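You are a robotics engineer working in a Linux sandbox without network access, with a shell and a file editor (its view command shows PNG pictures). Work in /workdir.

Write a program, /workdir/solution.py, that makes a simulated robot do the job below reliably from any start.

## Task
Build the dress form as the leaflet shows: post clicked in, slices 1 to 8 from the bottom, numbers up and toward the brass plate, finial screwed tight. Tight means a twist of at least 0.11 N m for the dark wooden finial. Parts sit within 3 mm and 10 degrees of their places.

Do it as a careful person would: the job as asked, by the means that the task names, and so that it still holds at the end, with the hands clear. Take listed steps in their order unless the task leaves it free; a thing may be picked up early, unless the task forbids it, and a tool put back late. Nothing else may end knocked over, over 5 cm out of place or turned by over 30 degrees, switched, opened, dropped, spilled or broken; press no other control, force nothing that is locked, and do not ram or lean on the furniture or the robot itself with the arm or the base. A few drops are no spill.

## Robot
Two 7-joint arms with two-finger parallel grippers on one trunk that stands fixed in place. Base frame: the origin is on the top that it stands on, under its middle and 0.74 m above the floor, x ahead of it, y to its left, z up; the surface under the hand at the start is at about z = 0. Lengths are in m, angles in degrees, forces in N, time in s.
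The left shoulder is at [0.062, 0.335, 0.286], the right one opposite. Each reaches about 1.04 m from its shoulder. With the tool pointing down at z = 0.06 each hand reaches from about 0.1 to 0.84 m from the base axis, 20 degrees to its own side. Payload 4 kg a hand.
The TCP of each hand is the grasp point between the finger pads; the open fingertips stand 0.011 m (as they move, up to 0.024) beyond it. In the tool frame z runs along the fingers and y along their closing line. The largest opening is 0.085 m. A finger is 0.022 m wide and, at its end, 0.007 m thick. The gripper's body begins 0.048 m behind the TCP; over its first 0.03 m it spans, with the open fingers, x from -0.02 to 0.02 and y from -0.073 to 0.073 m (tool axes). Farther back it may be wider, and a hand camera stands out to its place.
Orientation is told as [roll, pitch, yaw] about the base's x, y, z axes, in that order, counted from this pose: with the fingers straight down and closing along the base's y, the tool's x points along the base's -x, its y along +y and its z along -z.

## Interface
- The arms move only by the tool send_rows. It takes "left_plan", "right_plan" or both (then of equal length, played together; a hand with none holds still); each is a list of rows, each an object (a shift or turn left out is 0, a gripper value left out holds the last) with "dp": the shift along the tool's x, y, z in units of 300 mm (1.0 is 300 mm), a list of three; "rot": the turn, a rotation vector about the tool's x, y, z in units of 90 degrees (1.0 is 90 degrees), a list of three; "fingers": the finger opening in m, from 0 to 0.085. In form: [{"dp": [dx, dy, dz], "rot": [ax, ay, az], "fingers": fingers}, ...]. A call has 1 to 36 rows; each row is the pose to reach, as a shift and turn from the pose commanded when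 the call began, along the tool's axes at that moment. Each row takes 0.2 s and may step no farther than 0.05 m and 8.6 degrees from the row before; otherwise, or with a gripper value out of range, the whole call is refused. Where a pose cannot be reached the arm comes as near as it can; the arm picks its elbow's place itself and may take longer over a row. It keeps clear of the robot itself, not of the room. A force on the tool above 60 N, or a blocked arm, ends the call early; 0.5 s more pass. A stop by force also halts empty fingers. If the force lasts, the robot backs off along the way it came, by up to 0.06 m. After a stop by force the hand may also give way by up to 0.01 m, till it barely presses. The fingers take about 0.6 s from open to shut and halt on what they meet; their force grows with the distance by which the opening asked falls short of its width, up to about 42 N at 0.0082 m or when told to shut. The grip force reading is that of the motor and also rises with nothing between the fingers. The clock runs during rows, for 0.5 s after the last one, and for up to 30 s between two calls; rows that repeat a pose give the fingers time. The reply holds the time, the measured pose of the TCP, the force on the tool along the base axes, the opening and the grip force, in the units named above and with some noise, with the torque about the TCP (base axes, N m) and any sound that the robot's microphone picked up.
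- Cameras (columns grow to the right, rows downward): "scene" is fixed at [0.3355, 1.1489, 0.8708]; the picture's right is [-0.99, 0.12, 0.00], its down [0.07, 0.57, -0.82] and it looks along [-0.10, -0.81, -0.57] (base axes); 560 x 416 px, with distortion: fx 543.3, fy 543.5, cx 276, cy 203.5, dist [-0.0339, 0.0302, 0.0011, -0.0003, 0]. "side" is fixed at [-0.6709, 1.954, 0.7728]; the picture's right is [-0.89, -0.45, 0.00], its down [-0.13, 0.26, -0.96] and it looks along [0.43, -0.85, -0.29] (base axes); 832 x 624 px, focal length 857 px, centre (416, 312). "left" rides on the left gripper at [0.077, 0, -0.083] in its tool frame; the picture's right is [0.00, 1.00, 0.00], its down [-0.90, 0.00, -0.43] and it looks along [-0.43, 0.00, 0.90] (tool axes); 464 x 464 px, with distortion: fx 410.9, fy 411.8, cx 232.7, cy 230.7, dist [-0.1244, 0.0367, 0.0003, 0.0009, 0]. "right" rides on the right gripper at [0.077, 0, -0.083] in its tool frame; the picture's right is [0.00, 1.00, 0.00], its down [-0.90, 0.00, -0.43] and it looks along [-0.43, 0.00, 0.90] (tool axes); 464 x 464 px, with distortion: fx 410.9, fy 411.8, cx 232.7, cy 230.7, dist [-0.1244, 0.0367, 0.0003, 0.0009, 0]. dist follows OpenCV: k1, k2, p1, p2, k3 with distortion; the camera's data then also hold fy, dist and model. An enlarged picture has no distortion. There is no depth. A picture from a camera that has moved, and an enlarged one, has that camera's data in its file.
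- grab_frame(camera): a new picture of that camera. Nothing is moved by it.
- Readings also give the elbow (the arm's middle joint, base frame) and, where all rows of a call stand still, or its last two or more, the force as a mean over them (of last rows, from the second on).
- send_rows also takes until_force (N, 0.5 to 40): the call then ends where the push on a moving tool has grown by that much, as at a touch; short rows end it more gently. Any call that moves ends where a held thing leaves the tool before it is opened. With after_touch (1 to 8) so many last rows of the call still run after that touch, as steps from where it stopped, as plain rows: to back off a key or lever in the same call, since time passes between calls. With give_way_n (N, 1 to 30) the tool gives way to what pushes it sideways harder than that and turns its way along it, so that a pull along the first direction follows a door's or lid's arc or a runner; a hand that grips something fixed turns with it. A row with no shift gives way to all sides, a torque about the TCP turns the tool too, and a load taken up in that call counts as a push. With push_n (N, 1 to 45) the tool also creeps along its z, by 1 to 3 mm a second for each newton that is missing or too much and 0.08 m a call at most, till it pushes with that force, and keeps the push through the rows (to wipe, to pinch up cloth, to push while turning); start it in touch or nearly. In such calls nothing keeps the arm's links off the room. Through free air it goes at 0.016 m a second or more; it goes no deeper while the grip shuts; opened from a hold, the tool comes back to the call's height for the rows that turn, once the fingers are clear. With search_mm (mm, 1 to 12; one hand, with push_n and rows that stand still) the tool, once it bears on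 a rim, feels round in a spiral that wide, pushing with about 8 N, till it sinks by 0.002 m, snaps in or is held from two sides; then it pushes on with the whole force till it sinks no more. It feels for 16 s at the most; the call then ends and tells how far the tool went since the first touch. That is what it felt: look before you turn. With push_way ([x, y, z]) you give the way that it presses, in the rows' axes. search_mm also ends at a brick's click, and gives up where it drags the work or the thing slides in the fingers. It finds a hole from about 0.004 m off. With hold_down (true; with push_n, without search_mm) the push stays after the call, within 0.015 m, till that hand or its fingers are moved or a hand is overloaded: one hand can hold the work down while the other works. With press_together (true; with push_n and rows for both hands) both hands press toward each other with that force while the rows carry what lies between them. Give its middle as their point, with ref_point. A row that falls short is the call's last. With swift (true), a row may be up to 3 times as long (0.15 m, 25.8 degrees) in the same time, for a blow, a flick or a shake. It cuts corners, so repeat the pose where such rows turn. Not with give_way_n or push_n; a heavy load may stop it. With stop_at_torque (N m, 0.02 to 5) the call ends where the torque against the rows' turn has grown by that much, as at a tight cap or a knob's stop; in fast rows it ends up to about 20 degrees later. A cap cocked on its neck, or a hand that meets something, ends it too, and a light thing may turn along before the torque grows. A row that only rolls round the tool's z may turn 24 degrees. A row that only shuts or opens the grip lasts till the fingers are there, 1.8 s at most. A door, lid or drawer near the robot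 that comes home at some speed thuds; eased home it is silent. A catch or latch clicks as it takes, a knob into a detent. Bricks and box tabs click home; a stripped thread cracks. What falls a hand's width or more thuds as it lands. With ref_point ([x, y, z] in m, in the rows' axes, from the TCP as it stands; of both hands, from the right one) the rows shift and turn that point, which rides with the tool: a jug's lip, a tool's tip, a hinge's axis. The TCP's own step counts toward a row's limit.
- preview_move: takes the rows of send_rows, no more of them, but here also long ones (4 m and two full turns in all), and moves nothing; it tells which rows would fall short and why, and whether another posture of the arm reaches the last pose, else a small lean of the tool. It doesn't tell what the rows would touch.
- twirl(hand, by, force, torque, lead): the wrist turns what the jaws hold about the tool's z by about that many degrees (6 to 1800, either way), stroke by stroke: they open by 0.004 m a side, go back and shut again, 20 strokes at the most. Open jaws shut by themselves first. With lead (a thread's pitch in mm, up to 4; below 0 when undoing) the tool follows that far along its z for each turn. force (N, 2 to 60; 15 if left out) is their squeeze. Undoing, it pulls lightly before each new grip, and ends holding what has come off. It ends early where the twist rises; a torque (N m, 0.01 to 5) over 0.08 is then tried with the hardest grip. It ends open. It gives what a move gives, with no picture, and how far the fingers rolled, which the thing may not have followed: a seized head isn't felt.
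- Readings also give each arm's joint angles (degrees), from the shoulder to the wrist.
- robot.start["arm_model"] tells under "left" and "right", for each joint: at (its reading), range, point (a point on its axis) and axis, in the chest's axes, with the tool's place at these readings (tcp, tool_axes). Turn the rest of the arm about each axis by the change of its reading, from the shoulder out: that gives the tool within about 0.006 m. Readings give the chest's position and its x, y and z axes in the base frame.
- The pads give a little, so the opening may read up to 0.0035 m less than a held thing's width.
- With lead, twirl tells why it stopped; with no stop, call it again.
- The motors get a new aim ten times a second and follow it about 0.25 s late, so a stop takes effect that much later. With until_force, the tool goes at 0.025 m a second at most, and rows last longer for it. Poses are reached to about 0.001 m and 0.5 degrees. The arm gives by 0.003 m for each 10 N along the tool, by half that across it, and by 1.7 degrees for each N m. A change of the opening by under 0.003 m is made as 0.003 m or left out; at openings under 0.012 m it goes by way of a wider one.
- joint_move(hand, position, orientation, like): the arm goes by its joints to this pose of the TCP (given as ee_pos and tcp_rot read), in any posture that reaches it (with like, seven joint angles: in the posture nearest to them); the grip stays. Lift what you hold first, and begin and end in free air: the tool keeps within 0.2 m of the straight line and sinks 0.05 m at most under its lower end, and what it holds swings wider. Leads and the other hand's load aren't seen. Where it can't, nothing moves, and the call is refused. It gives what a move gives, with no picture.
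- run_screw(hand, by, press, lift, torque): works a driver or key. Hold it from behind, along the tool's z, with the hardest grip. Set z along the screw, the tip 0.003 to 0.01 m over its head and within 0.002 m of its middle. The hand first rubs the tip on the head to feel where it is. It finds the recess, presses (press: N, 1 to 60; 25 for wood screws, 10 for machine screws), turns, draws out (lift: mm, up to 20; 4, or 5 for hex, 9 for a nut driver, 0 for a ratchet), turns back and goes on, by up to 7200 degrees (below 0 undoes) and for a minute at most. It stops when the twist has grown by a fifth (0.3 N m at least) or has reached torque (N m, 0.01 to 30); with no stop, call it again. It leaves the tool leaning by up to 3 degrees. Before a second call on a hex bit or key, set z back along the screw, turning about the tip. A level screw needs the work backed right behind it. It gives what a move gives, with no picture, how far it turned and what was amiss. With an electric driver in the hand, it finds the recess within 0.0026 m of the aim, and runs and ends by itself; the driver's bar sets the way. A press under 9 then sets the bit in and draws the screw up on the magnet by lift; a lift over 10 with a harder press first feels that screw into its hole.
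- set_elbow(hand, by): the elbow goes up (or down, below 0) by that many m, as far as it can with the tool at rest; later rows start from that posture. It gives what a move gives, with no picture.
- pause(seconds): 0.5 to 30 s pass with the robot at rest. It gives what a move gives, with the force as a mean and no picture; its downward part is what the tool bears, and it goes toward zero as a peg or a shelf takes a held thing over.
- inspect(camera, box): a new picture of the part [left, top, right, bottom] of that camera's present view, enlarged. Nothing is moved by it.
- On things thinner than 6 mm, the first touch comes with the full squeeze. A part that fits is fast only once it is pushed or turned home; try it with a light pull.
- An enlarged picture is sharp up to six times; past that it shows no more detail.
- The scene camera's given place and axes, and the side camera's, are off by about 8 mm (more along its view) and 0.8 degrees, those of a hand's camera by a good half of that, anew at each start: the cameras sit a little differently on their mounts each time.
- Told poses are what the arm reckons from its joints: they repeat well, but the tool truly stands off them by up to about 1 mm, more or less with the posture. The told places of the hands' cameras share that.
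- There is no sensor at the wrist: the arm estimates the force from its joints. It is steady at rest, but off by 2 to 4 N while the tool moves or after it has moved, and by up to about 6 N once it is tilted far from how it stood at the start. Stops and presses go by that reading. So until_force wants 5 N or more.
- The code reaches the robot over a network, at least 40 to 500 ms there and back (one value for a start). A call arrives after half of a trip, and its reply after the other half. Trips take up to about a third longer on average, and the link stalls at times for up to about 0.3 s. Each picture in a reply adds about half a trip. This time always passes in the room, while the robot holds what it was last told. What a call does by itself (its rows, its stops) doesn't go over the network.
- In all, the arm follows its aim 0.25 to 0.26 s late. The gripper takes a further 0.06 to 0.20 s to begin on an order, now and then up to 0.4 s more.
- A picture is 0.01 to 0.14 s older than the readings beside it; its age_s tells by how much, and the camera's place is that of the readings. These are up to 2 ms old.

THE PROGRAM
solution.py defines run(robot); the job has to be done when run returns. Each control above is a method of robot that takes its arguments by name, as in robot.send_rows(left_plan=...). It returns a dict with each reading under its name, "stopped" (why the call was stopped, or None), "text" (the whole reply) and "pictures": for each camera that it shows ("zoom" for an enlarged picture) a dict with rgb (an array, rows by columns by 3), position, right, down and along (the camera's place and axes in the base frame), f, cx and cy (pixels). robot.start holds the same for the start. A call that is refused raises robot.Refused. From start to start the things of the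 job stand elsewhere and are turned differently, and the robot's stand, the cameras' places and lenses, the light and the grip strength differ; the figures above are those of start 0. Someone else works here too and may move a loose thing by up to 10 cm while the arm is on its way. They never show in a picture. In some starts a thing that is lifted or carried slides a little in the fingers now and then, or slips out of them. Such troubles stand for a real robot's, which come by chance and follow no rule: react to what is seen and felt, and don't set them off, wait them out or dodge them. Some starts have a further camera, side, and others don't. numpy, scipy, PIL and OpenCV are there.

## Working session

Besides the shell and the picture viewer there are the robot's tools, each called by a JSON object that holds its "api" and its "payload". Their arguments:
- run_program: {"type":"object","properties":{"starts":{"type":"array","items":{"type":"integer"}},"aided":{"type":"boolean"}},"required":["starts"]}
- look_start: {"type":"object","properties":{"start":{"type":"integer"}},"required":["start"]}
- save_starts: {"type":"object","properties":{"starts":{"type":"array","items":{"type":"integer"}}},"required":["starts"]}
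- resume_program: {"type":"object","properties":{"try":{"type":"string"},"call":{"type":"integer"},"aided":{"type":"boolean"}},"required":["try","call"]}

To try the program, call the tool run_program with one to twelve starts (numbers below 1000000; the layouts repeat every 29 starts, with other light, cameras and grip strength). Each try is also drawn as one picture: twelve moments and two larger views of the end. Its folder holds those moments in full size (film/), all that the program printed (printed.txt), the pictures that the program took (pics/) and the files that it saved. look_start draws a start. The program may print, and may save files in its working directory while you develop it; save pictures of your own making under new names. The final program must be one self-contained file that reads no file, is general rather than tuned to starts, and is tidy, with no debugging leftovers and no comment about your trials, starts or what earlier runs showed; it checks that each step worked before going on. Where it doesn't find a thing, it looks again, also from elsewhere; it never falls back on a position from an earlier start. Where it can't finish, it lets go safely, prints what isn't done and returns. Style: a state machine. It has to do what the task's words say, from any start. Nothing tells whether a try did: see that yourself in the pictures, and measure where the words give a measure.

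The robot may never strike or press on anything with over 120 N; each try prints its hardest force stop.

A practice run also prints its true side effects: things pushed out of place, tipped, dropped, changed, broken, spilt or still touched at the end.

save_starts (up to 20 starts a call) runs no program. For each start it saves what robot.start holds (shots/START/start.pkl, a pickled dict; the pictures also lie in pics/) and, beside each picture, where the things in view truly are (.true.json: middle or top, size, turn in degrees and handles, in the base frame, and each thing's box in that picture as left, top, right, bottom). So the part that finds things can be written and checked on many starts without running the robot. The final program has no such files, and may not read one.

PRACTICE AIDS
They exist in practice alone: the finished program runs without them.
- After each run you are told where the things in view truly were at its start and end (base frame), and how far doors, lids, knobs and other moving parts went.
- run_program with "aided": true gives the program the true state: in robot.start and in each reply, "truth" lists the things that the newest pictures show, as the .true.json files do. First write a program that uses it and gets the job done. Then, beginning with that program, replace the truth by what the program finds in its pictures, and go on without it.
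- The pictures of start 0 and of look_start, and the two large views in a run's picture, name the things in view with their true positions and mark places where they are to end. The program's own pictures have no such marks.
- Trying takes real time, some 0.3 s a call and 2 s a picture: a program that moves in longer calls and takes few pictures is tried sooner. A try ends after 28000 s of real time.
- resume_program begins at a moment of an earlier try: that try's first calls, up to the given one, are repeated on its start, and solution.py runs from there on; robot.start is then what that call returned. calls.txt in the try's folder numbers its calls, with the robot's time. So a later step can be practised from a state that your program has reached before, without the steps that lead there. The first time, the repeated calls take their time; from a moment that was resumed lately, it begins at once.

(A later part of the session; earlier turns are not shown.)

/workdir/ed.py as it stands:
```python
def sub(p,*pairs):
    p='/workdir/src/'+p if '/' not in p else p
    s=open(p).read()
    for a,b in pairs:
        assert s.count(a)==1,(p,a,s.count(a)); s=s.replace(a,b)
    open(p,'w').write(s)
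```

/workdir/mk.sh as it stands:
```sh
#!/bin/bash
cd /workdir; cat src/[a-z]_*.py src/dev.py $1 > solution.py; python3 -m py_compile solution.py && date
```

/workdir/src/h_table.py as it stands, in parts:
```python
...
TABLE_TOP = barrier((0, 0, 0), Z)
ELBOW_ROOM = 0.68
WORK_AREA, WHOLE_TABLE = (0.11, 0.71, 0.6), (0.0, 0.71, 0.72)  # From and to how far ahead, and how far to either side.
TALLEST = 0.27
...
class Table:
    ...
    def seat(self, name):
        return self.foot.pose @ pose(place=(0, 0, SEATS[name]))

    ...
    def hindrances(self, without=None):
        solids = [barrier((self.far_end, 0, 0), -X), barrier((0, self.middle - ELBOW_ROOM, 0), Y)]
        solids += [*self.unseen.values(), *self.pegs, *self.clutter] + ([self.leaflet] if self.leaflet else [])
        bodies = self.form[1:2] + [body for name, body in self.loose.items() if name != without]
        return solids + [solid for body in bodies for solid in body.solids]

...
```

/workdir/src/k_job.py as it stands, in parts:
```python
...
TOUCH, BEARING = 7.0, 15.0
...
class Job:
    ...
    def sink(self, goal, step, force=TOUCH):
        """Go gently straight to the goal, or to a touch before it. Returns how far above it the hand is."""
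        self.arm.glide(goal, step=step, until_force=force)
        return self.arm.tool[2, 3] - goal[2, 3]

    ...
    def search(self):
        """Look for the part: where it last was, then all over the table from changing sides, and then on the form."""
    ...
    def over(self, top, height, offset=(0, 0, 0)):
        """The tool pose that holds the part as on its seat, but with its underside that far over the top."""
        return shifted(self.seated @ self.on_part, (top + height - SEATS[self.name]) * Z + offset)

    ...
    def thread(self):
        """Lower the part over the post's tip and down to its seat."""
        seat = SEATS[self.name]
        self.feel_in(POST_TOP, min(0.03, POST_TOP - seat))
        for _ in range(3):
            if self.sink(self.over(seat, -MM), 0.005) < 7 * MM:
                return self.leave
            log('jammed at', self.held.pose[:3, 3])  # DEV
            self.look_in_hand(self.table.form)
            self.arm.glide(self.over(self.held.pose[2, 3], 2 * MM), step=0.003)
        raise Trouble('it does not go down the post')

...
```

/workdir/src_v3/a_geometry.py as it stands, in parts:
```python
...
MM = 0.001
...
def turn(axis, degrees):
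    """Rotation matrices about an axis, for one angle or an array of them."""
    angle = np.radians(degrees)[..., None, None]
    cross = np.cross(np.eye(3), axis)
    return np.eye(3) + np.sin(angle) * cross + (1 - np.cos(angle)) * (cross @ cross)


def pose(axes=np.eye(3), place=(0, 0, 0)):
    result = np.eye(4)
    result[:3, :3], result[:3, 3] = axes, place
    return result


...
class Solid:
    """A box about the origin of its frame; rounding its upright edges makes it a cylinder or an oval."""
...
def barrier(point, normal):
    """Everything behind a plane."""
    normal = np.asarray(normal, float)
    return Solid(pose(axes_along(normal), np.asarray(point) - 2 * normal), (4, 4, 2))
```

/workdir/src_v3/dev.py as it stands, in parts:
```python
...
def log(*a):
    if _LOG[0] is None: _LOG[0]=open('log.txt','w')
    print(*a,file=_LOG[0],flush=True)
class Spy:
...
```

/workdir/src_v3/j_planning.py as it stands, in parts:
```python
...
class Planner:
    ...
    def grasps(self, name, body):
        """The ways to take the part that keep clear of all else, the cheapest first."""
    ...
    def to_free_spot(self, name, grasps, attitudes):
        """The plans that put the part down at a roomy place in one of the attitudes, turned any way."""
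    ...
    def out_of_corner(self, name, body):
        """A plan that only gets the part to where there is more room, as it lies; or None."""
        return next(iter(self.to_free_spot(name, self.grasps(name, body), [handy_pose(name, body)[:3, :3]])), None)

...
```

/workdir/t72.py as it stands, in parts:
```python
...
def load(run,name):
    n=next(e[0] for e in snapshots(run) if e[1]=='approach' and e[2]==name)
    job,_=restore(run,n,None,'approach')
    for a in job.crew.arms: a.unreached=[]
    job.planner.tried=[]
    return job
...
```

View /workdir/s221.png

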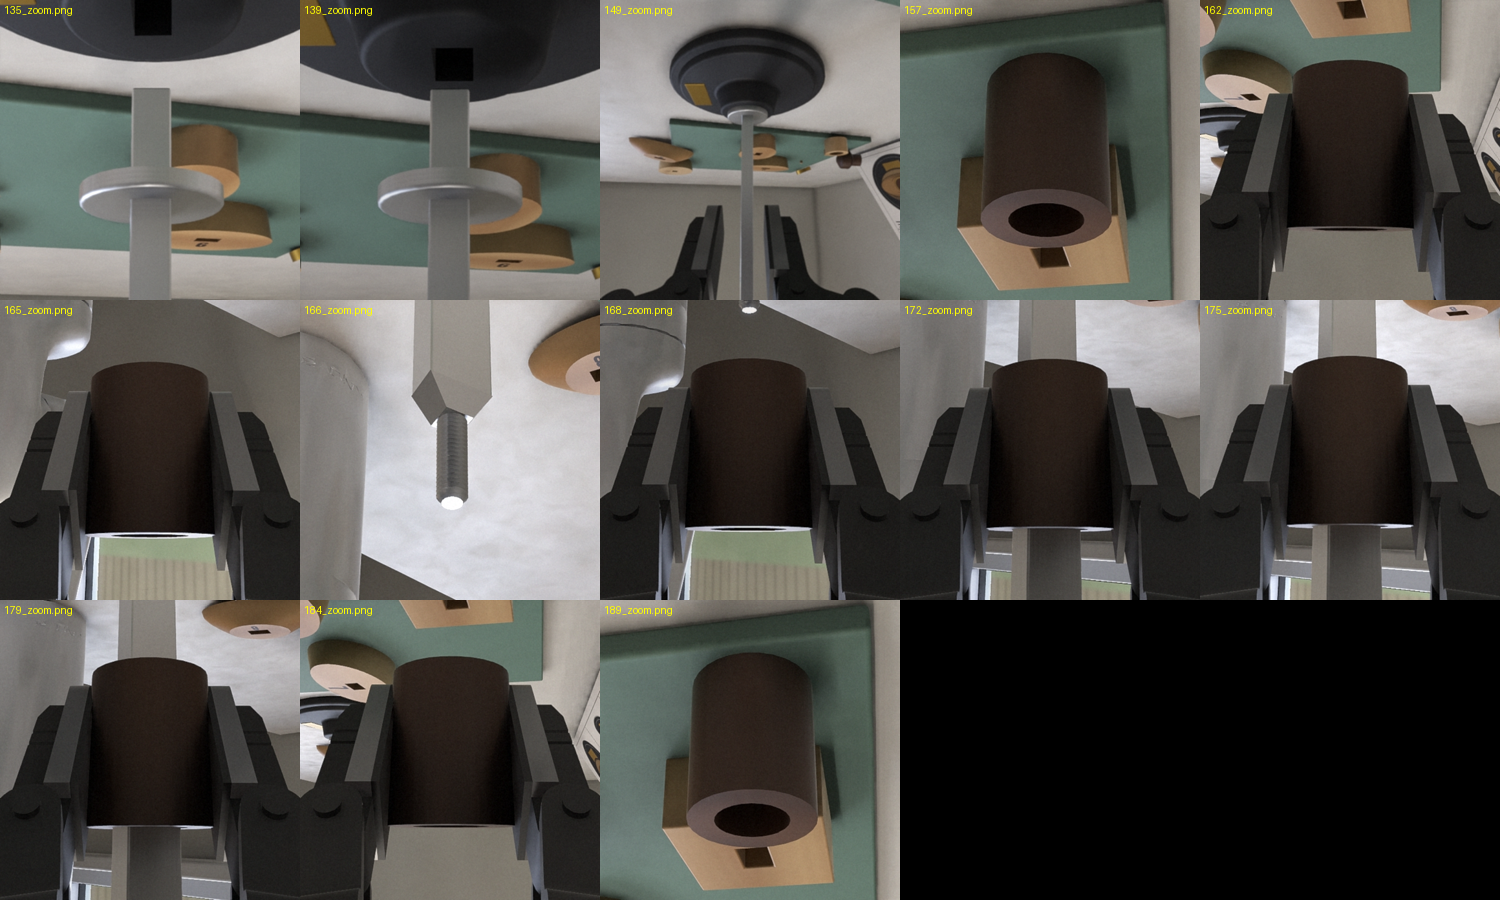

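```bash
cd /workdir && grep -c "jammed at" runs/*/log.txt | grep -v ":0"; for f in $(grep -l "jammed at" runs/0[1-4]*/log.txt | tail -3); do echo $f; grep -v " inspect " $f | grep -B5 -A4 "jammed at" | sed -E "s/ q \[[^]]*\]//; s/  +/ /g" | cut -c1-190 | head -24; done; for n in 168 172 175 179; do cat runs/046_start221/pics/${n}_zoom.json | cut -c1-150; echo; done
```

```text
runs/017_start127/log.txt:5
runs/017_start133/log.txt:6
runs/017_start144/log.txt:1
runs/018_start147/log.txt:2
runs/017_start133/log.txt
 442 send_ r 959.9 [0.3272, -0.0275, 0.2874] [0.0, -0.9, -165.3] F [0.2, -1.2, -0.9] w 0.0267 41.6 
in hand 0.86 [ 0.3115 -0.4772 -0.5719] [ 0.1019 0.0348 -0.0528]
 444 send_ r 961.8 [0.3267, -0.0279, 0.2701] [0.0, -0.8, -165.3] F [-0.9, -1.6, 0.4] w 0.0267 41.7 
 445 send_ r 966.9 [0.3267, -0.0277, 0.2374] [0.0, -0.8, -165.3] F [0.0, -0.5, -0.6] w 0.0267 41.1 {'until_force': 7.0} 
 446 send_ r 968.3 [0.327, -0.0278, 0.2355] [0.0, -0.8, -165.3] F [-1.2, -1.0, 0.5] w 0.0267 41.5 {'until_force': 7.0} ["stopped in row 2 (right hand): the force on the tool changed by as mu
jammed at [ 0.3269 -0.0286 0.2155]
in hand 0.85 [ 0.02 -0.6061 -0.0214] [ 0.0472 0.2215 -0.0208]
 448 send_ r 969.7 [0.3259, -0.0286, 0.2378] [-0.5, -1.0, -165.3] F [0.2, 0.3, -1.6] w 0.0267 41.2 
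 449 send_ r 971.1 [0.3264, -0.0286, 0.2357] [-0.4, -1.0, -165.3] F [0.1, -0.2, -0.4] w 0.0267 41.3 {'until_force': 7.0} ["stopped in row 2 (right hand): the force on the tool changed by as 
jammed at [ 0.3261 -0.0287 0.2157]
in hand 0.85 [-0.2338 0.4456 0.0903] [-0.0382 -0.0352 0.0128]
 451 send_ r 972.5 [0.3271, -0.0278, 0.2376] [-0.5, -1.0, -165.3] F [0.2, -0.9, -1.7] w 0.0267 41.1 
 452 send_ r 973.9 [0.3274, -0.0283, 0.2356] [-0.4, -1.0, -165.3] F [-1.4, -0.8, 1.8] w 0.0267 41.3 {'until_force': 7.0} ["stopped in row 2 (right hand): the force on the tool changed by as 
jammed at [ 0.327 -0.0289 0.2156]
in hand 0.85 [ 0.3035 -0.2825 -0.0293] [ 0.0159 0.0066 -0.0236]
 454 send_ r 975.3 [0.3258, -0.0279, 0.2373] [0.3, -1.2, -165.3] F [-0.5, 0.0, -0.2] w 0.0267 41.2 
TROUBLE neck it does not go down the post
STATE recover neck 454
--
 481 send_ r 1029.8 [0.3248, -0.0275, 0.2871] [-0.1, -0.3, -5.3] F [0.5, -0.5, -2.3] w 0.0267 43.6 
in hand 0.82 [0.2349 0.231 0.2368] [ 0.0501 -0.0262 0.0321]
 483 send_ r 1031.6 [0.3247, -0.0274, 0.2695] [-0.1, -0.3, -5.3] F [-1.4, -2.4, -1.4] w 0.0267 43.4 
 484 send_ r 1036.7 [0.3249, -0.0276, 0.2365] [-0.1, -0.4, -5.3] F [-1.3, -0.7, -0.5] w 0.0267 43.9 {'until_force': 7.0} 
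 485 send_ r 1038.2 [0.3248, -0.0275, 0.2355] [-0.1, -0.4, -5.3] F [-1.0, -1.3, -0.6] w 0.0267 43.8 {'until_force': 7.0} ["stopped in row 2 (right hand): the force on the tool changed by as 
runs/017_start144/log.txt
 213 send_ l 475.1 [0.2503, -0.0797, 0.276] [-1.7, -40.5, 170.3] F [1.7, 0.3, -1.7] w 0.0576 45.3 
in hand 0.78 [-0.3653 0.1937 0.0073] [-0.3489 0.1992 -0.0468]
 215 send_ l 476.8 [0.253, -0.0809, 0.2706] [-1.6, -41.1, 170.3] F [1.9, -0.4, 2.3] w 0.0576 46.0 
 216 send_ l 482.0 [0.2543, -0.0804, 0.2381] [-1.0, -40.8, 170.0] F [2.9, -0.8, 2.1] w 0.0576 45.5 {'until_force': 7.0} 
 217 send_ l 488.7 [0.2558, -0.0808, 0.1049] [-1.1, -40.8, 170.1] F [4.8, -2.0, 0.2] w 0.0576 46.2 {'until_force': 7.0} ["stopped in row 29 (left hand): the force on the tool changed by as m
jammed at [ 0.2587 -0.0796 0.084 ]
in hand 0.8 [-0.4308 -0.0188 -0.0756] [ 0.0327 0.8284 -0.473 ]
 219 send_ l 490.2 [0.2539, -0.0807, 0.1072] [-1.6, -41.4, 171.2] F [5.7, 0.7, -0.6] w 0.0576 45.7 
 220 send_ l 491.9 [0.2552, -0.081, 0.0905] [-1.3, -41.5, 171.1] F [7.1, -0.5, 4.8] w 0.0576 46.0 {'until_force': 7.0} 
STATE leave slice 1 220
runs/018_start147/log.txt
 134 send_ r 354.3 [0.294, -0.1235, 0.2928] [0.0, -42.1, -48.5] F [-0.4, -0.9, 0.4] w 0.0292 38.3 
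in hand 0.85 [-0.313 -0.1993 0.1907] [-0.1294 0.0613 0.0971]
 136 send_ r 356.4 [0.294, -0.1236, 0.2748] [0.6, -42.0, -49.0] F [-0.7, -0.6, 0.2] w 0.0292 39.1 
 137 send_ r 361.7 [0.2942, -0.1236, 0.2422] [0.6, -42.0, -49.0] F [0.1, -0.7, 0.4] w 0.0292 38.4 {'until_force': 7.0} 
 138 send_ r 367.7 [0.2945, -0.1248, 0.125] [0.6, -41.9, -49.0] F [-0.9, -3.1, 1.2] w 0.0292 37.8 {'until_force': 7.0} ["stopped in row 26 (right hand): the force on the tool changed by as m
jammed at [ 0.299 -0.1295 0.0986]
in hand 0.84 [ 0.3938 -0.0431 -0.2616] [ 0.2295 1.0781 -0.0065]
 140 send_ r 369.3 [0.2941, -0.1234, 0.1266] [0.0, -43.4, -48.6] F [-0.3, -3.5, -2.3] w 0.0292 38.0 
 141 send_ r 371.9 [0.2946, -0.1238, 0.0921] [0.0, -43.5, -48.6] F [1.7, -3.6, 0.1] w 0.0292 37.9 {'until_force': 7.0} ["stopped in row 9 (right hand): the force on the tool changed by as mu
jammed at [ 0.2989 -0.1286 0.0658]
in hand 0.82 [-0.0075 0.0938 -0.4863] [ 0.0268 -0.1028 -0.0492]
 143 send_ r 373.5 [0.2944, -0.1239, 0.0936] [0.0, -43.5, -48.6] F [2.6, -2.9, -1.1] w 0.0292 38.5 
 144 send_ r 376.2 [0.2946, -0.1237, 0.0587] [0.0, -43.5, -48.6] F [0.2, 0.0, 4.4] w 0.0292 38.0 {'until_force': 7.0} ["stopped in row 8 (right hand): the force on the tool changed by as muc
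STATE leave sleeve 144
{"position": [0.3744, -0.1417, 0.3025], "right": [0.7195, -0.6945, -0.0003], "down": [-0.2685, -0.2787, 0.9221], "along": [-0.6405, -0.6634, -0.387], 

{"position": [0.3744, -0.1427, 0.1804], "right": [0.7197, -0.6943, -0.0009], "down": [-0.2693, -0.2804, 0.9214], "along": [-0.6399, -0.6629, -0.3887],

{"position": [0.3742, -0.1426, 0.1692], "right": [0.72, -0.6939, -0.0006], "down": [-0.2753, -0.2863, 0.9177], "along": [-0.637, -0.6606, -0.3972], "f

{"position": [0.3743, -0.1428, 0.1552], "right": [0.7194, -0.6946, -0.0005], "down": [-0.2759, -0.2863, 0.9176], "along": [-0.6375, -0.6599, -0.3975],
```

```bash
cd /workdir && python3 - <<'E'
from ed import sub
sub('k_job.py',
('''        """Lower the part over the post's tip and down to its seat."""''','''        """Lower the part over the post's tip and down to its seat, a little more firmly each time that it rubs."""'''),
('''        for _ in range(3):
            if self.sink(self.over(seat, -MM), 0.005) < 7 * MM:''','''        for force in np.linspace(TOUCH, BEARING, 4).tolist():
            if self.sink(self.over(seat, -MM), 0.005, force) < 7 * MM:'''))
E
cat > x_turn.py <<'E'

class Flipper(Job):
    flipped = set()
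    def choose(self):
        nxt = Job.choose(self)
        if nxt == self.approach and self.name.startswith('slice') and self.name not in self.flipped:
            body = self.table.loose[self.name]
            if body.tilt > 90 or self.rests >= 2:
                self.flipped.add(self.name); self.rests = 0
                return nxt
            plans = self.planner.to_free_spot(self.name, self.planner.grasps(self.name, body)[::-1][::2], [turn(Y, t) for t in (115, -115)])
            plan = plans[0] if plans else self.planner.out_of_corner(self.name, body)
            log('FLIP', self.name, len(plans))
            if plan:
                self.plan, self.arm = plan, plan.arm
        return nxt

def run(robot):
    robot = Spy(robot)
    job = Flipper(robot)
    job.run(job.look_around)
E
./mk.sh x_turn.py
```

```text
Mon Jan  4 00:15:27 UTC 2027
```

{"api": "run_program", "payload": {"starts": [217,218,220,215]}}

```text
start 217: the program ran to its end; ended at 1932 s after 880 calls; force stops 0; side effects: none; picture: runs/050_start217/film.png
truly, at the start (base frame, m): dress form foot middle [0.241, -0.041, 0.014], turned -92.0 degrees; long dark sleeve middle [0.448, 0.213, 0.026], turned -117.0 degrees; dress form slice middle [0.271, -0.317, 0.017], turned -90.0 degrees; dress form slice middle [0.361, 0.258, 0.017], turned 90.0 degrees; dress form slice middle [0.217, 0.132, 0.015], turned -156.0 degrees; dress form slice middle [0.35, -0.165, 0.017], turned 124.0 degrees; dress form slice middle [0.252, 0.244, 0.017], turned -60.0 degrees; dress form slice middle [0.384, -0.294, 0.017], turned 86.0 degrees; dress form slice middle [0.359, 0.132, 0.017], turned -86.0 degrees; dress form slice middle [0.27, -0.192, 0.017], turned -84.0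 degrees; short pale neck middle [0.448, -0.335, 0.017], turned 90.0 degrees; brass neck disc middle [0.473, -0.225, 0.012], turned -163.0 degrees; flat metal post middle [0.501, 0.132, 0.013], turned 0.0 degrees; dark wooden finial middle [0.462, -0.042, 0.013], turned -69.0 degrees; dress form leaflet middle [0.623, -0.03, 0.133], turned -90.0 degrees; finial board middle [0.358, -0.255, 0.009], turned -90.0 degrees
truly, at the end (base frame, m): dress form foot middle [0.241, -0.041, 0.014], turned -95.0 degrees; long dark sleeve middle [0.241, -0.041, 0.05], turned -54.0 degrees; dress form slice middle [0.242, -0.042, 0.077], turned -97.0 degrees; dress form slice middle [0.242, -0.041, 0.095], turned -97.0 degrees; dress form slice middle [0.242, -0.042, 0.113], turned -98.0 degrees; dress form slice middle [0.24, -0.04, 0.131], turned -96.0 degrees; dress form slice middle [0.237, -0.041, 0.149], turned -97.0 degrees; dress form slice middle [0.237, -0.041, 0.167], turned -96.0 degrees; dress form slice middle [0.238, -0.041, 0.185], turned -96.0 degrees; dress form slice middle [0.241, -0.041, 0.203], turned -96.0 degrees; short pale neck middle [0.24, -0.041, 0.221], turned 153.0 degrees; brass neck disc middle [0.241, -0.042, 0.234], turned -178.0 degrees; flat metal post middle [0.241, -0.041, 0.128], turned 84.0 degrees; dark wooden finial middle [0.241, -0.041, 0.255], turned -175.0 degrees
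slice 3: it does not lie where it did
The dress form is built.

start 218: the program ran to its end; ended at 1820 s after 858 calls; force stops 0; side effects: none; picture: runs/050_start218/film.png
truly, at the start (base frame, m): dress form foot middle [0.34, -0.127, 0.014], turned 73.0 degrees; long dark sleeve middle [0.515, 0.183, 0.015], turned -90.0 degrees; dress form slice middle [0.232, -0.411, 0.017], turned 139.0 degrees; dress form slice middle [0.356, 0.164, 0.017], turned 91.0 degrees; dress form slice middle [0.235, 0.061, 0.017], turned 88.0 degrees; dress form slice middle [0.361, -0.292, 0.017], turned -100.0 degrees; dress form slice middle [0.261, 0.162, 0.017], turned -95.0 degrees; dress form slice middle [0.365, -0.402, 0.017], turned 128.0 degrees; dress form slice middle [0.357, 0.038, 0.017], turned -85.0 degrees; dress form slice middle [0.268, -0.271, 0.017], turned 104.0 degrees; short pale neck middle [0.494, -0.241, 0.015], turned 46.0 degrees; brass neck disc middle [0.382, -0.496, 0.009], turned -85.0 degrees; flat metal post middle [0.458, 0.106, 0.015], turned 178.0 degrees; dark wooden finial middle [0.424, -0.248, 0.022], turned -107.0 degrees; dress form leaflet middle [0.624, -0.118, 0.133], turned -89.0 degrees; post board middle [0.354, 0.101, 0.016], turned -89.0 degrees
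truly, at the end (base frame, m): dress form foot middle [0.34, -0.127, 0.014], turned 73.0 degrees; long dark sleeve middle [0.341, -0.127, 0.05], turned 128.0 degrees; dress form slice middle [0.339, -0.127, 0.077], turned 74.0 degrees; dress form slice middle [0.339, -0.127, 0.095], turned 74.0 degrees; dress form slice middle [0.339, -0.127, 0.113], turned 74.0 degrees; dress form slice middle [0.342, -0.128, 0.131], turned 74.0 degrees; dress form slice middle [0.344, -0.128, 0.149], turned 74.0 degrees; dress form slice middle [0.343, -0.129, 0.167], turned 73.0 degrees; dress form slice middle [0.343, -0.128, 0.185], turned 72.0 degrees; dress form slice middle [0.34, -0.128, 0.203], turned 73.0 degrees; short pale neck middle [0.341, -0.128, 0.221], turned 13.0 degrees; brass neck disc middle [0.341, -0.128, 0.234], turned 15.0 degrees; flat metal post middle [0.34, -0.127, 0.128], turned 73.0 degrees; dark wooden finial middle [0.34, -0.127, 0.255], turned 38.0 degrees
slice 1: the fingers did not get hold of it
slice 6: no clear way for the right arm
The dress form is built.

start 220: the program ran to its end; ended at 1963 s after 933 calls; force stops 0; side effects: none; picture: runs/050_start220/film.png
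truly, at the start (base frame, m): dress form foot middle [0.325, -0.028, 0.014], turned -85.0 degrees; long dark sleeve middle [0.512, 0.18, 0.022], turned -97.0 degrees; dress form slice middle [0.255, -0.34, 0.017], turned 89.0 degrees; dress form slice middle [0.361, 0.258, 0.017], turned 90.0 degrees; dress form slice middle [0.271, 0.133, 0.017], turned -82.0 degrees; dress form slice middle [0.37, -0.167, 0.017], turned -8.0 degrees; dress form slice middle [0.266, 0.258, 0.017], turned -96.0 degrees; dress form slice middle [0.364, -0.32, 0.017], turned 81.0 degrees; dress form slice middle [0.359, 0.132, 0.017], turned -86.0 degrees; dress form slice middle [0.237, -0.179, 0.017], turned 146.0 degrees; short pale neck middle [0.462, -0.399, 0.014], turned -157.0 degrees; brass neck disc middle [0.494, -0.245, 0.01], turned 163.0 degrees; flat metal post middle [0.503, 0.043, 0.01], turned -7.0 degrees; dark wooden finial middle [0.474, -0.149, 0.022], turned 33.0 degrees; post board middle [0.358, 0.195, 0.016], turned -90.0 degrees; dress form leaflet middle [0.623, -0.03, 0.133], turned -90.0 degrees
truly, at the end (base frame, m): dress form foot middle [0.325, -0.026, 0.014], turned -89.0 degrees; long dark sleeve middle [0.325, -0.026, 0.05], turned -154.0 degrees; dress form slice middle [0.327, -0.027, 0.077], turned -89.0 degrees; dress form slice middle [0.326, -0.027, 0.095], turned -90.0 degrees; dress form slice middle [0.326, -0.027, 0.113], turned -89.0 degrees; dress form slice middle [0.324, -0.027, 0.131], turned -90.0 degrees; dress form slice middle [0.321, -0.027, 0.149], turned -90.0 degrees; dress form slice middle [0.321, -0.027, 0.166], turned -89.0 degrees; dress form slice middle [0.322, -0.026, 0.184], turned -90.0 degrees; dress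 form slice middle [0.325, -0.027, 0.202], turned -90.0 degrees; short pale neck middle [0.325, -0.026, 0.22], turned -59.0 degrees; brass neck disc middle [0.325, -0.027, 0.233], turned 127.0 degrees; flat metal post middle [0.325, -0.026, 0.128], turned -89.0 degrees; dark wooden finial middle [0.325, -0.026, 0.254], turned 29.0 degrees
slice 8: it slipped out of the fingers
slice 8: the fingers did not get hold of it
The dress form is built.

start 215: the program ran to its end; ended at 1741 s after 851 calls; force stops 2, the hardest at 76 N; side effects: none; picture: runs/050_start215/film.png
truly, at the start (base frame, m): dress form foot middle [0.23, -0.231, 0.014], turned 11.0 degrees; long dark sleeve middle [0.47, 0.151, 0.015], turned -5.0 degrees; dress form slice middle [0.235, -0.525, 0.017], turned -68.0 degrees; dress form slice middle [0.361, 0.057, 0.017], turned 90.0 degrees; dress form slice middle [0.254, -0.089, 0.017], turned 147.0 degrees; dress form slice middle [0.374, -0.425, 0.017], turned -7.0 degrees; dress form slice middle [0.214, 0.099, 0.014], turned -58.0 degrees; dress form slice middle [0.428, -0.539, 0.017], turned -88.0 degrees; dress form slice middle [0.359, -0.068, 0.017], turned -86.0 degrees; dress form slice middle [0.24, -0.37, 0.017], turned 161.0 degrees; short pale neck middle [0.49, -0.58, 0.017], turned 109.0 degrees; brass neck disc middle [0.401, -0.337, 0.012], turned -27.0 degrees; flat metal post middle [0.492, -0.008, 0.015], turned -180.0 degrees; dark wooden finial middle [0.47, -0.425, 0.022], turned -104.0 degrees; finial board middle [0.368, -0.46, 0.009], turned -90.0 degrees; post board middle [0.358, -0.005, 0.016], turned -90.0 degrees
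truly, at the end (base frame, m): dress form foot middle [0.231, -0.23, 0.014], turned 9.0 degrees; long dark sleeve middle [0.23, -0.231, 0.05], turned 95.0 degrees; dress form slice middle [0.23, -0.229, 0.077], turned 9.0 degrees; dress form slice middle [0.23, -0.23, 0.095], turned 9.0 degrees; dress form slice middle [0.231, -0.23, 0.113], turned 10.0 degrees; dress form slice middle [0.231, -0.232, 0.131], turned 9.0 degrees; dress form slice middle [0.231, -0.235, 0.149], turned 9.0 degrees; dress form slice middle [0.231, -0.234, 0.167], turned 9.0 degrees; dress form slice middle [0.231, -0.233, 0.185], turned 8.0 degrees; dress form slice middle [0.231, -0.23, 0.203], turned 9.0 degrees; short pale neck middle [0.23, -0.23, 0.221], turned -160.0 degrees; brass neck disc middle [0.23, -0.231, 0.234], turned -57.0 degrees; flat metal post middle [0.231, -0.23, 0.128], turned 9.0 degrees; dark wooden finial middle [0.231, -0.23, 0.255], turned -7.0 degrees
slice 2: the left arm was stopped on its way: stopped (left hand): the force on the tool passed its limit at 76 N (the readings are from after the stop); the commanded pose is now the measured one
slice 2: the left arm was stopped on its way: stopped (left hand): the force on the tool passed its limit at 69 N (the readings are from after the stop); the commanded pose is now the measured one
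The dress form is built.
```

```bash
cd /workdir && python3 - <<'E'
import glob,re
for f in sorted(glob.glob('runs/050*/log.txt')):
    L=open(f).read().split('\n'); res=[]
    for i,l in enumerate(L):
        m=re.match(r'PLAN (slice \d) (\w+) lean (-?\d+) cost (\d+) rest (\[.*?\])',l)
        if m and abs(int(m[3]))>90:
            out=[]
            for k in L[i+1:i+60]:
                if k.startswith('PLAN'): break
                if k.startswith('put down'): out.append(k.split()[2]+'/'+str(round(float(k.split()[-1]))))
                if k.startswith('TROUBLE'): out.append(k[16:50])
            res.append(f'{m[1][-1]}:{m[3]}:{",".join(out)}')
    print(f.split('/')[1],res, 'blocked',sum(l.startswith('blocked') for l in L),'jam',sum(l.startswith('jammed') for l in L))
E
grep -v " inspect " runs/050_start215/log.txt | grep -B9 -A5 "TROUBLE" | sed -E "s/  +/ /g" | cut -c1-215
```

```text
050_start215 ['1:135:0.1/0', '2:-120:the left arm was stopped on its wa', '2:135:the left arm was stopped on its wa', '2:135:0.22/0', '3:130:0.07/0', '4:130:0.07/0', '5:-115:0.1/0', '6:-120:0.25/0', '7:125:0.05/0', '8:-120:0.21/0'] blocked 1 jam 0
050_start217 ['1:130:0.07/0', '2:-120:0.3/0', '3:-115:0.26/0', '4:130:0.12/0', '5:130:0.08/0', '6:135:0.07/0', '7:130:0.13/0', '8:130:0.15/0'] blocked 1 jam 0
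050_start218 ['1:-120:0.07/0', '2:-120:0.17/0', '3:130:0.05/0', '4:-115:0.22/0', '5:-115:0.1/0', '6:-120:0.82/0', '7:135:0.15/0', '8:-125:0.24/0'] blocked 1 jam 0
050_start220 ['1:-115:0.04/0', '2:-120:0.26/0', '3:-115:0.23/0', '4:130:0.07/0', '5:-115:0.21/0', '6:-120:0.13/0', '7:-115:0.05/0', '8:-120:0.19/0'] blocked 0 jam 0
 241 joint l 492.2 [0.5967, 0.5728, 0.2859] [-34.8, 26.2, 161.9] F [1.7, 0.0, -0.9] w 0.068 0.1 q [-18, 17, -2, 105, 45, 23, -11] dq 1 
 242 joint l 495.3 [0.4787, 0.2626, 0.4422] [-0.2, 25.8, -180.0] F [1.0, 1.0, -1.6] w 0.068 0.0 q [6, -2, -6, 90, 5, 67, -13] dq 7 
 245 joint l 497.9 [0.4315, 0.408, 0.3561] [21.2, 6.2, -114.1] F [1.1, -0.8, -0.9] w 0.068 0.1 q [-17, -4, 3, 106, -11, 59, -40] dq 3 
STATE choose slice 2 247
PLAN slice 2 left lean -120 cost 179 rest [0.379 0.2381 0.039 ] [-8.2417 1. -1.7846] 0.074
STATE approach slice 2 247
 248 send_ l 503.0 [0.4313, 0.4076, 0.3564] [21.3, 6.2, -114.1] F [1.2, -0.4, -1.1] w 0.074 0.0 q [-17, -4, 3, 106, -11, 59, -40] 
 249 joint l 506.8 [0.5858, 0.6023, 0.2158] [-17.9, 39.9, -179.3] F [-1.6, 1.5, -0.3] w 0.0745 0.7 q [-27, 23, 0, 113, 41, 0, -21] dq 2 
 250 joint l 508.5 [0.5833, 0.6014, 0.2093] [-26.9, 39.3, 166.7] F [1.1, -0.9, -1.9] w 0.084 1.1 q [-17, 24, 14, 118, 45, -11, -15] dq 55 ['stops so far: 1, the hardest at 76 N', 'stopped (left hand): the force on t
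TROUBLE slice 2 the left arm was stopped on its way: stopped (left hand): the force on the tool passed its limit at 76 N (the readings are from after the stop); the commanded pose is now the measured one
STATE recover slice 2 250
STATE choose slice 2 250
PLAN slice 2 left lean 135 cost 219 rest [0.517 0.2575 0.039 ] [ 3.1938 1. -3.6643] 0.074
STATE approach slice 2 250
 251 send_ l 513.0 [0.5811, 0.6041, 0.2122] [-26.9, 39.2, 166.1] F [-5.2, -0.1, 6.9] w 0.0756 4.3 q [-20, 23, 12, 117, 47, -11, -16] ['stops so far: 1, the hardest at 76 N']
 252 joint l 515.3 [0.5871, 0.6014, 0.2087] [-30.1, 27.0, 175.1] F [-12.9, 13.9, 29.2] w 0.0799 21.7 q [-6, 26, 16, 107, 43, 15, -22] dq 6 ['stops so far: 1, the hardest at 76 N']
 253 joint l 516.8 [0.5852, 0.5983, 0.2071] [-33.5, 19.9, 173.8] F [-0.7, 0.2, -0.2] w 0.0805 0.1 q [-2, 28, 17, 103, 41, 24, -19] dq 43 ['stops so far: 2, the hardest at 76 N', 'stopped (left hand): the force on th
TROUBLE slice 2 the left arm was stopped on its way: stopped (left hand): the force on the tool passed its limit at 69 N (the readings are from after the stop); the commanded pose is now the measured one
STATE recover slice 2 253
STATE choose slice 2 253
PLAN slice 2 left lean 135 cost 312 rest [0.383 0.2375 0.039 ] [-3.1938 1. -3.6643] 0.074
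STATE approach slice 2 253
 254 send_ l 521.3 [0.5836, 0.6005, 0.2089] [-33.1, 19.7, 174.0] F [-4.9, -0.9, 6.1] w 0.0748 4.0 q [-3, 28, 16, 103, 40, 25, -17] ['stops so far: 2, the hardest at 76 N']
```

```bash
cd /workdir && ls runs/050_start215/pics | head -8; ls shots | tr '\n' ' '; ls shots/*/pics/*side.png 2>/dev/null | wc -l; ls runs/04[5-9]*/pics/000_side.png runs/050*/pics/000_side.png 2>/dev/null | wc -l; python3 - <<'E'
from PIL import Image, ImageDraw
import glob
fs=sorted(glob.glob('runs/04[5-7]*/pics/000_side.png'))[:8]+['start0/pics/000_side.png']
S=Image.new('RGB',(3*600,3*450))
for i,f in enumerate(fs):
    S.paste(Image.open(f).convert('RGB').resize((600,450)),((i%3)*600,(i//3)*450)); ImageDraw.Draw(S).text(((i%3)*600+4,(i//3)*450+4),f,fill='yellow')
S.save('sides.png')
E
```

```text
000_left.json
000_left.png
000_right.json
000_right.png
000_scene.json
000_scene.png
000_side.json
000_side.png
0 1 10 1000 1001 1002 1003 1004 1005 1006 1007 1008 1009 1010 1011 1012 1013 1014 1015 1016 1017 1018 1019 11 12 13 14 15 16 17 18 19 2 20 21 22 23 24 25 26 27 28 29 3 30 31 4 5 58 59 6 7 8 9 54
25
```

View /workdir/sides.png

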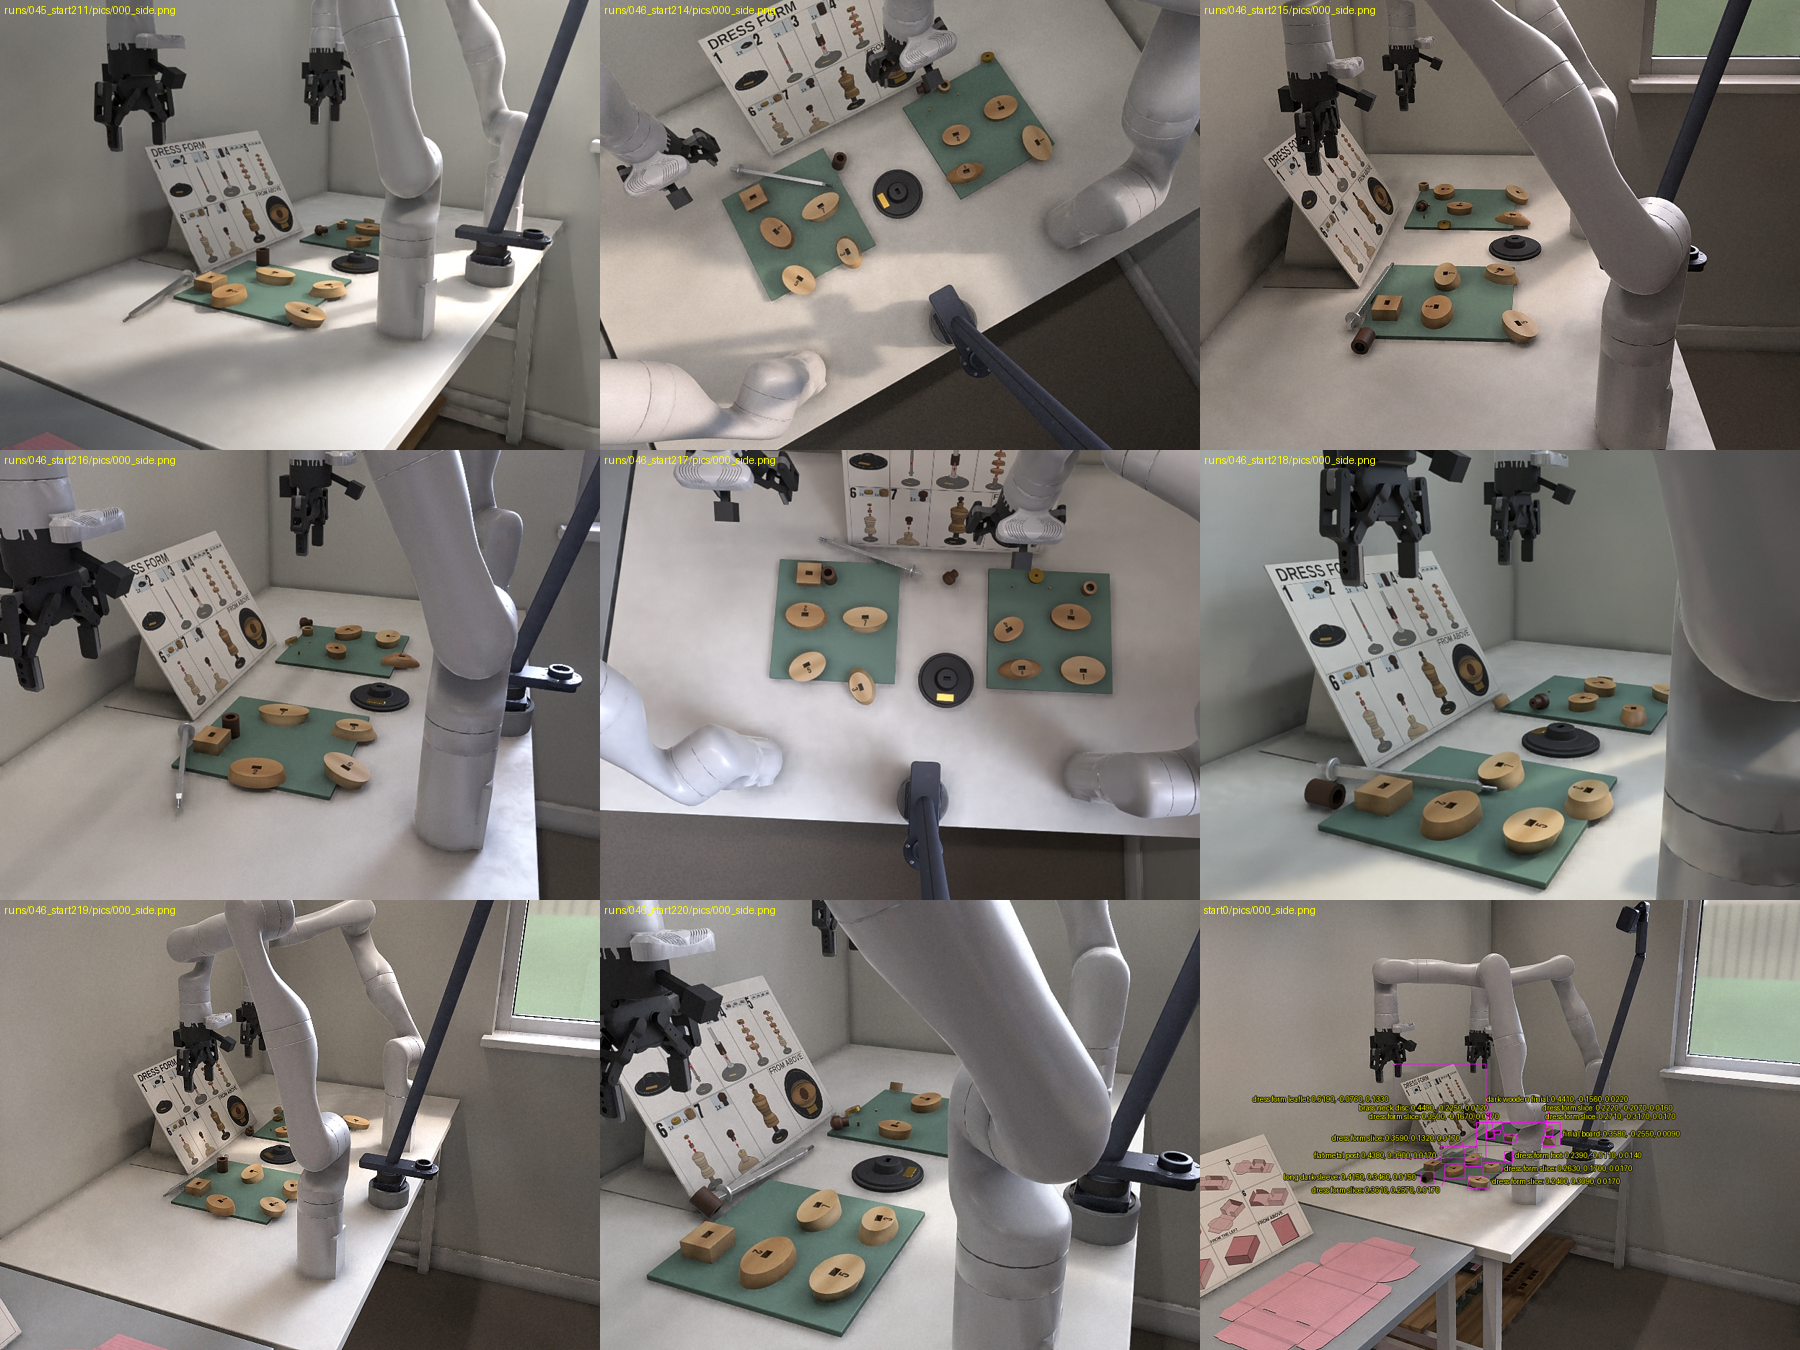

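```bash
cd /workdir && grep -n "class Solid" -A45 src/a_geometry.py | head -70; python3 - <<'E'
import json,glob,re,numpy as np
d=[]
for s in range(29):
    T={}
    for f in glob.glob(f'shots/{s}/pics/*.true.json'):
        j=json.load(open(f)); j=j if isinstance(j,list) else j.get('things',j)
        for t in j: T[t['name']]=t.get('centre') or t.get('middle')
    m=T['post board'][1]-0.225 if 'post board' in T else T['finial board'][1]+0.225
    d.append(round(T['dress form foot'][1]-m,3))
print('foot - middle',sorted(d))
P=[]
for f in glob.glob('runs/0[2-5]*/log.txt'):
    L=open(f).read(); m=re.search(r'^cal \w+ .*\[ *(\S+) +(\S+) +\S+ *\]$',L,re.M)
    if not m: continue
    for h,p in re.findall(r'joint ([lr]) [\d.]+ (\[.*?\])',L):
        p=eval(p); P.append((p[0],p[1]-float(m[2]),p[2]))
P=np.array(P); print(len(P),P.min(0),P.max(0)); print('beyond left edge and low',((P[:,1]>0.7)&(P[:,2]<0.35)).sum(),P[(P[:,1]>0.7)&(P[:,2]<0.35)].round(2).tolist())
E
```

```text
123:class Solid:
124-    """A box about the origin of its frame; rounding its upright edges makes it a cylinder or an oval."""
125-    frame: np.ndarray
126-    half: tuple
127-    rounding: float = 0.0
128-
129-
130-def distances(points, solids):
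131-    """The distance of each point from the nearest of the solids, negative inside; at most FAR."""
132-    flat = points.reshape(-1, 3)
133-    nearest = np.full(len(flat), FAR)
134-    for solid in solids:
135-        out = np.abs(flat @ solid.frame[:3, :3] - solid.frame[:3, 3] @ solid.frame[:3, :3]) - solid.half
136-        close = np.flatnonzero((out[:, 0] < nearest) & (out[:, 1] < nearest) & (out[:, 2] < nearest))
137-        a, b, up = out[close, 0] + solid.rounding, out[close, 1] + solid.rounding, out[close, 2]
138-        side = np.hypot(np.maximum(a, 0), np.maximum(b, 0)) + np.minimum(np.maximum(a, b), 0) - solid.rounding
139-        gap = np.hypot(np.maximum(side, 0), np.maximum(up, 0)) + np.minimum(np.maximum(side, up), 0)
140-        nearest[close] = np.minimum(nearest[close], gap)
141-    return nearest.reshape(points.shape[:-1])
142-
143-
144-def rod(start, end, radius):
145-    start, end = np.asarray(start, float), np.asarray(end, float)
146-    length = np.linalg.norm(end - start)
147-    return Solid(pose(axes_along(end - start), (start + end) / 2), (radius, radius, length / 2), radius)
148-
149-
150-def barrier(point, normal):
151-    """Everything behind a plane."""
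152-    normal = np.asarray(normal, float)
153-    return Solid(pose(axes_along(normal), np.asarray(point) - 2 * normal), (4, 4, 2))
154-
foot - middle [-0.011, -0.004, -0.004, -0.004, -0.003, -0.003, -0.002, -0.002, -0.002, -0.001, 0.0, 0.0, 0.001, 0.001, 0.001, 0.001, 0.003, 0.003, 0.004, 0.005, 0.005, 0.008, 0.01, 0.01, 0.019, 0.019, 0.02, 0.024, 0.027]
5532 [-0.4393 -0.5859  0.0568] [0.671 0.833 1.137]
beyond left edge and low 10 [[0.56, 0.73, 0.16], [0.6, 0.8, 0.29], [0.59, 0.83, 0.22], [0.58, 0.83, 0.21], [0.59, 0.83, 0.21], [0.59, 0.83, 0.21], [0.59, 0.74, 0.21], [0.42, 0.74, 0.16], [0.54, 0.8, 0.18], [0.58, 0.73, 0.22]]
```

```bash
cd /workdir && python3 - <<'E'
import glob,re,numpy as np
for f in sorted(glob.glob('runs/0[2-5]*/log.txt')):
    L=open(f).read(); m=re.search(r'^cal \w+ .*\[ *(\S+) +(\S+) +\S+ *\]$',L,re.M)
    if not m: continue
    P=np.array([eval(p) for p in re.findall(r'joint [lr] [\d.]+ (\[.*?\])',L)]); P[:,1]-=float(m[2])
    k=(P[:,0]<-0.15)|((P[:,1]>0.7)&(P[:,2]<0.35))|(P[:,2]>1.0)
    if k.any(): print(f.split('/')[1],P[k].round(2).tolist())
E
python3 - <<'E'
from ed import sub
sub('h_table.py',
("ELBOW_ROOM = 0.68\n","BEHIND = barrier((-0.45, 0, 0), X)\nELBOW_ROOM, NEXT_BENCH = 0.68, 0.73\n"),
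('''        solids = [barrier((self.far_end, 0, 0), -X), barrier((0, self.middle - ELBOW_ROOM, 0), Y)]
''','''        """The walls, the space over the next bench and far behind the robot, and the things on the table."""
        solids = [barrier((self.far_end, 0, 0), -X), barrier((0, self.middle - ELBOW_ROOM, 0), Y), BEHIND,
                  Solid(pose(place=(0, self.middle + NEXT_BENCH + 1, 0)), (1, 1, TALLEST + 0.03))]
'''))
E
cat x_post.py | head -20; sed -n 1,30p mock.py
```

```text
025_start169 [[0.55, 0.58, 1.0]]
037_start186 [[-0.24, 0.11, 0.93], [-0.44, 0.07, 0.83], [-0.31, 0.12, 0.84], [-0.31, 0.12, 0.83], [-0.31, 0.12, 0.83], [-0.24, 0.31, 0.89], [-0.33, 0.1, 0.62], [-0.33, 0.1, 0.62], [-0.24, 0.31, 0.89], [-0.42, 0.16, 0.78], [-0.24, 0.16, 0.85], [-0.2, 0.23, 0.92], [-0.26, 0.1, 0.63], [-0.24, 0.16, 0.85], [-0.33, 0.09, 0.84], [-0.29, 0.12, 0.79], [-0.29, 0.12, 0.79], [-0.29, 0.12, 0.79], [-0.25, 0.28, 1.02], [-0.15, 0.05, 0.54], [-0.29, 0.12, 0.79], [-0.29, 0.12, 0.79], [-0.27, 0.17, 0.86], [-0.27, 0.17, 0.86], [-0.27, 0.17, 0.86], [-0.18, 0.17, 0.94], [-0.26, 0.04, 0.83], [-0.29, 0.12, 0.67], [-0.27, 0.32, 0.89], [-0.22, 0.21, 0.95], [-0.23, 0.04, 0.68], [-0.23, 0.04, 0.68], [-0.21, 0.21, 0.95], [-0.27, 0.32, 0.89], [-0.31, 0.11, 0.65], [-0.3, 0.12, 0.92], [0.13, 0.19, 1.03], [-0.19, 0.19, 0.92], [-0.2, 0.19, 0.92], [-0.19, 0.19, 0.93], [-0.19, 0.19, 0.93], [-0.19, 0.19, 0.93], [-0.19, 0.05, 0.67], [-0.26, 0.26, 0.99], [-0.26, 0.04, 0.85], [-0.28, 0.02, 0.53], [-0.2, 0.31, 0.92], [-0.16, 0.08, 0.58], [-0.28, 0.02, 0.53], [-0.19, 0.31, 0.92], [-0.19, 0.31, 0.92], [-0.28, 0.02, 0.53], [-0.28, 0.02, 0.53], [-0.19, 0.31, 0.92], [-0.19, 0.31, 0.92], [-0.23, 0.18, 0.92], [0.18, 0.46, 1.03]]
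037_start188 [[-0.17, -0.01, 0.34]]
050_start215 [[0.56, 0.73, 0.16], [0.6, 0.8, 0.29], [0.59, 0.83, 0.22], [0.58, 0.83, 0.21], [0.59, 0.83, 0.21], [0.59, 0.83, 0.21]]
050_start217 [[0.5, 0.18, 1.14]]
050_start220 [[0.59, 0.74, 0.21], [0.42, 0.74, 0.16], [0.54, 0.8, 0.18], [0.58, 0.73, 0.22]]

def run(robot):
    robot = Spy(robot)
    job = Job(robot)
    job.look_around()
    snapshot(job, job.choose)
    print(list(job.table.loose))
    if 'post' not in job.table.loose:
        with suppress(Trouble):
            job.search()
    snapshot(job, job.choose)
    print(list(job.table.loose))
"""Kinematic stand-in for the robot, for checking plans offline."""
import pickle, numpy as np, copy
def load(f):
    out=[]
    with open(f,'rb') as h:
        while True:
            try: out.append(pickle.load(h))
            except EOFError: return out
def truth(start):
    import glob,json
    th={}
    for f in glob.glob(f'/workdir/shots/{start}/pics/*.true.json'):
        for t in json.load(open(f))['things']: th[(t['name'],tuple(t['centre']))]=t
    return list(th.values())
class Mock:
    class Refused(Exception): pass
    def __init__(s,G,start):
        s.G=G; s.start=pickle.load(open(f'/workdir/shots/{start}/start.pkl','rb'))
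        s.start['truth']=truth(start)
        st=s.start; chest=G['pose'](np.array(st['chest axes']).T,st['chest position'])
        s.K={h:G['Kinematics'](st['arm_model'][h],chest) for h in('left','right')}
        s.q={h:np.array(st[h+'_joint angles']) for h in s.K}; s.w={h:0.085 for h in s.K}; s.t=0
        s.T={h:s.K[h].forward(s.q[h][None])[0][0] for h in s.K}
    def ik(s,h,T,q):
        G=s.G
        for _ in range(12):
            F,P,A=(v[0] for v in s.K[h].forward(q[None]))
            e=np.r_[T[:3,3]-F[:3,3],np.radians(G['rotation_vector'](T[:3,:3]@F[:3,:3].T))]
            J=np.vstack([np.cross(A,F[:3,3]-P).T,A.T])
            q=q+np.degrees(J.T@np.linalg.solve(J@J.T+1e-5*np.eye(6),e))
```

```bash
cd /workdir && sed -n '324,330p' runs/049_start229/calls.txt; ./mk.sh x_turn.py
```

```text
324 646.9 s send_rows
325 648.7 s send_rows
326 651.0 s joint_move
327 654.2 s joint_move
328 655.5 s send_rows
329 658.3 s joint_move
330 660.7 s joint_move
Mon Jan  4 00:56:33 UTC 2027
```

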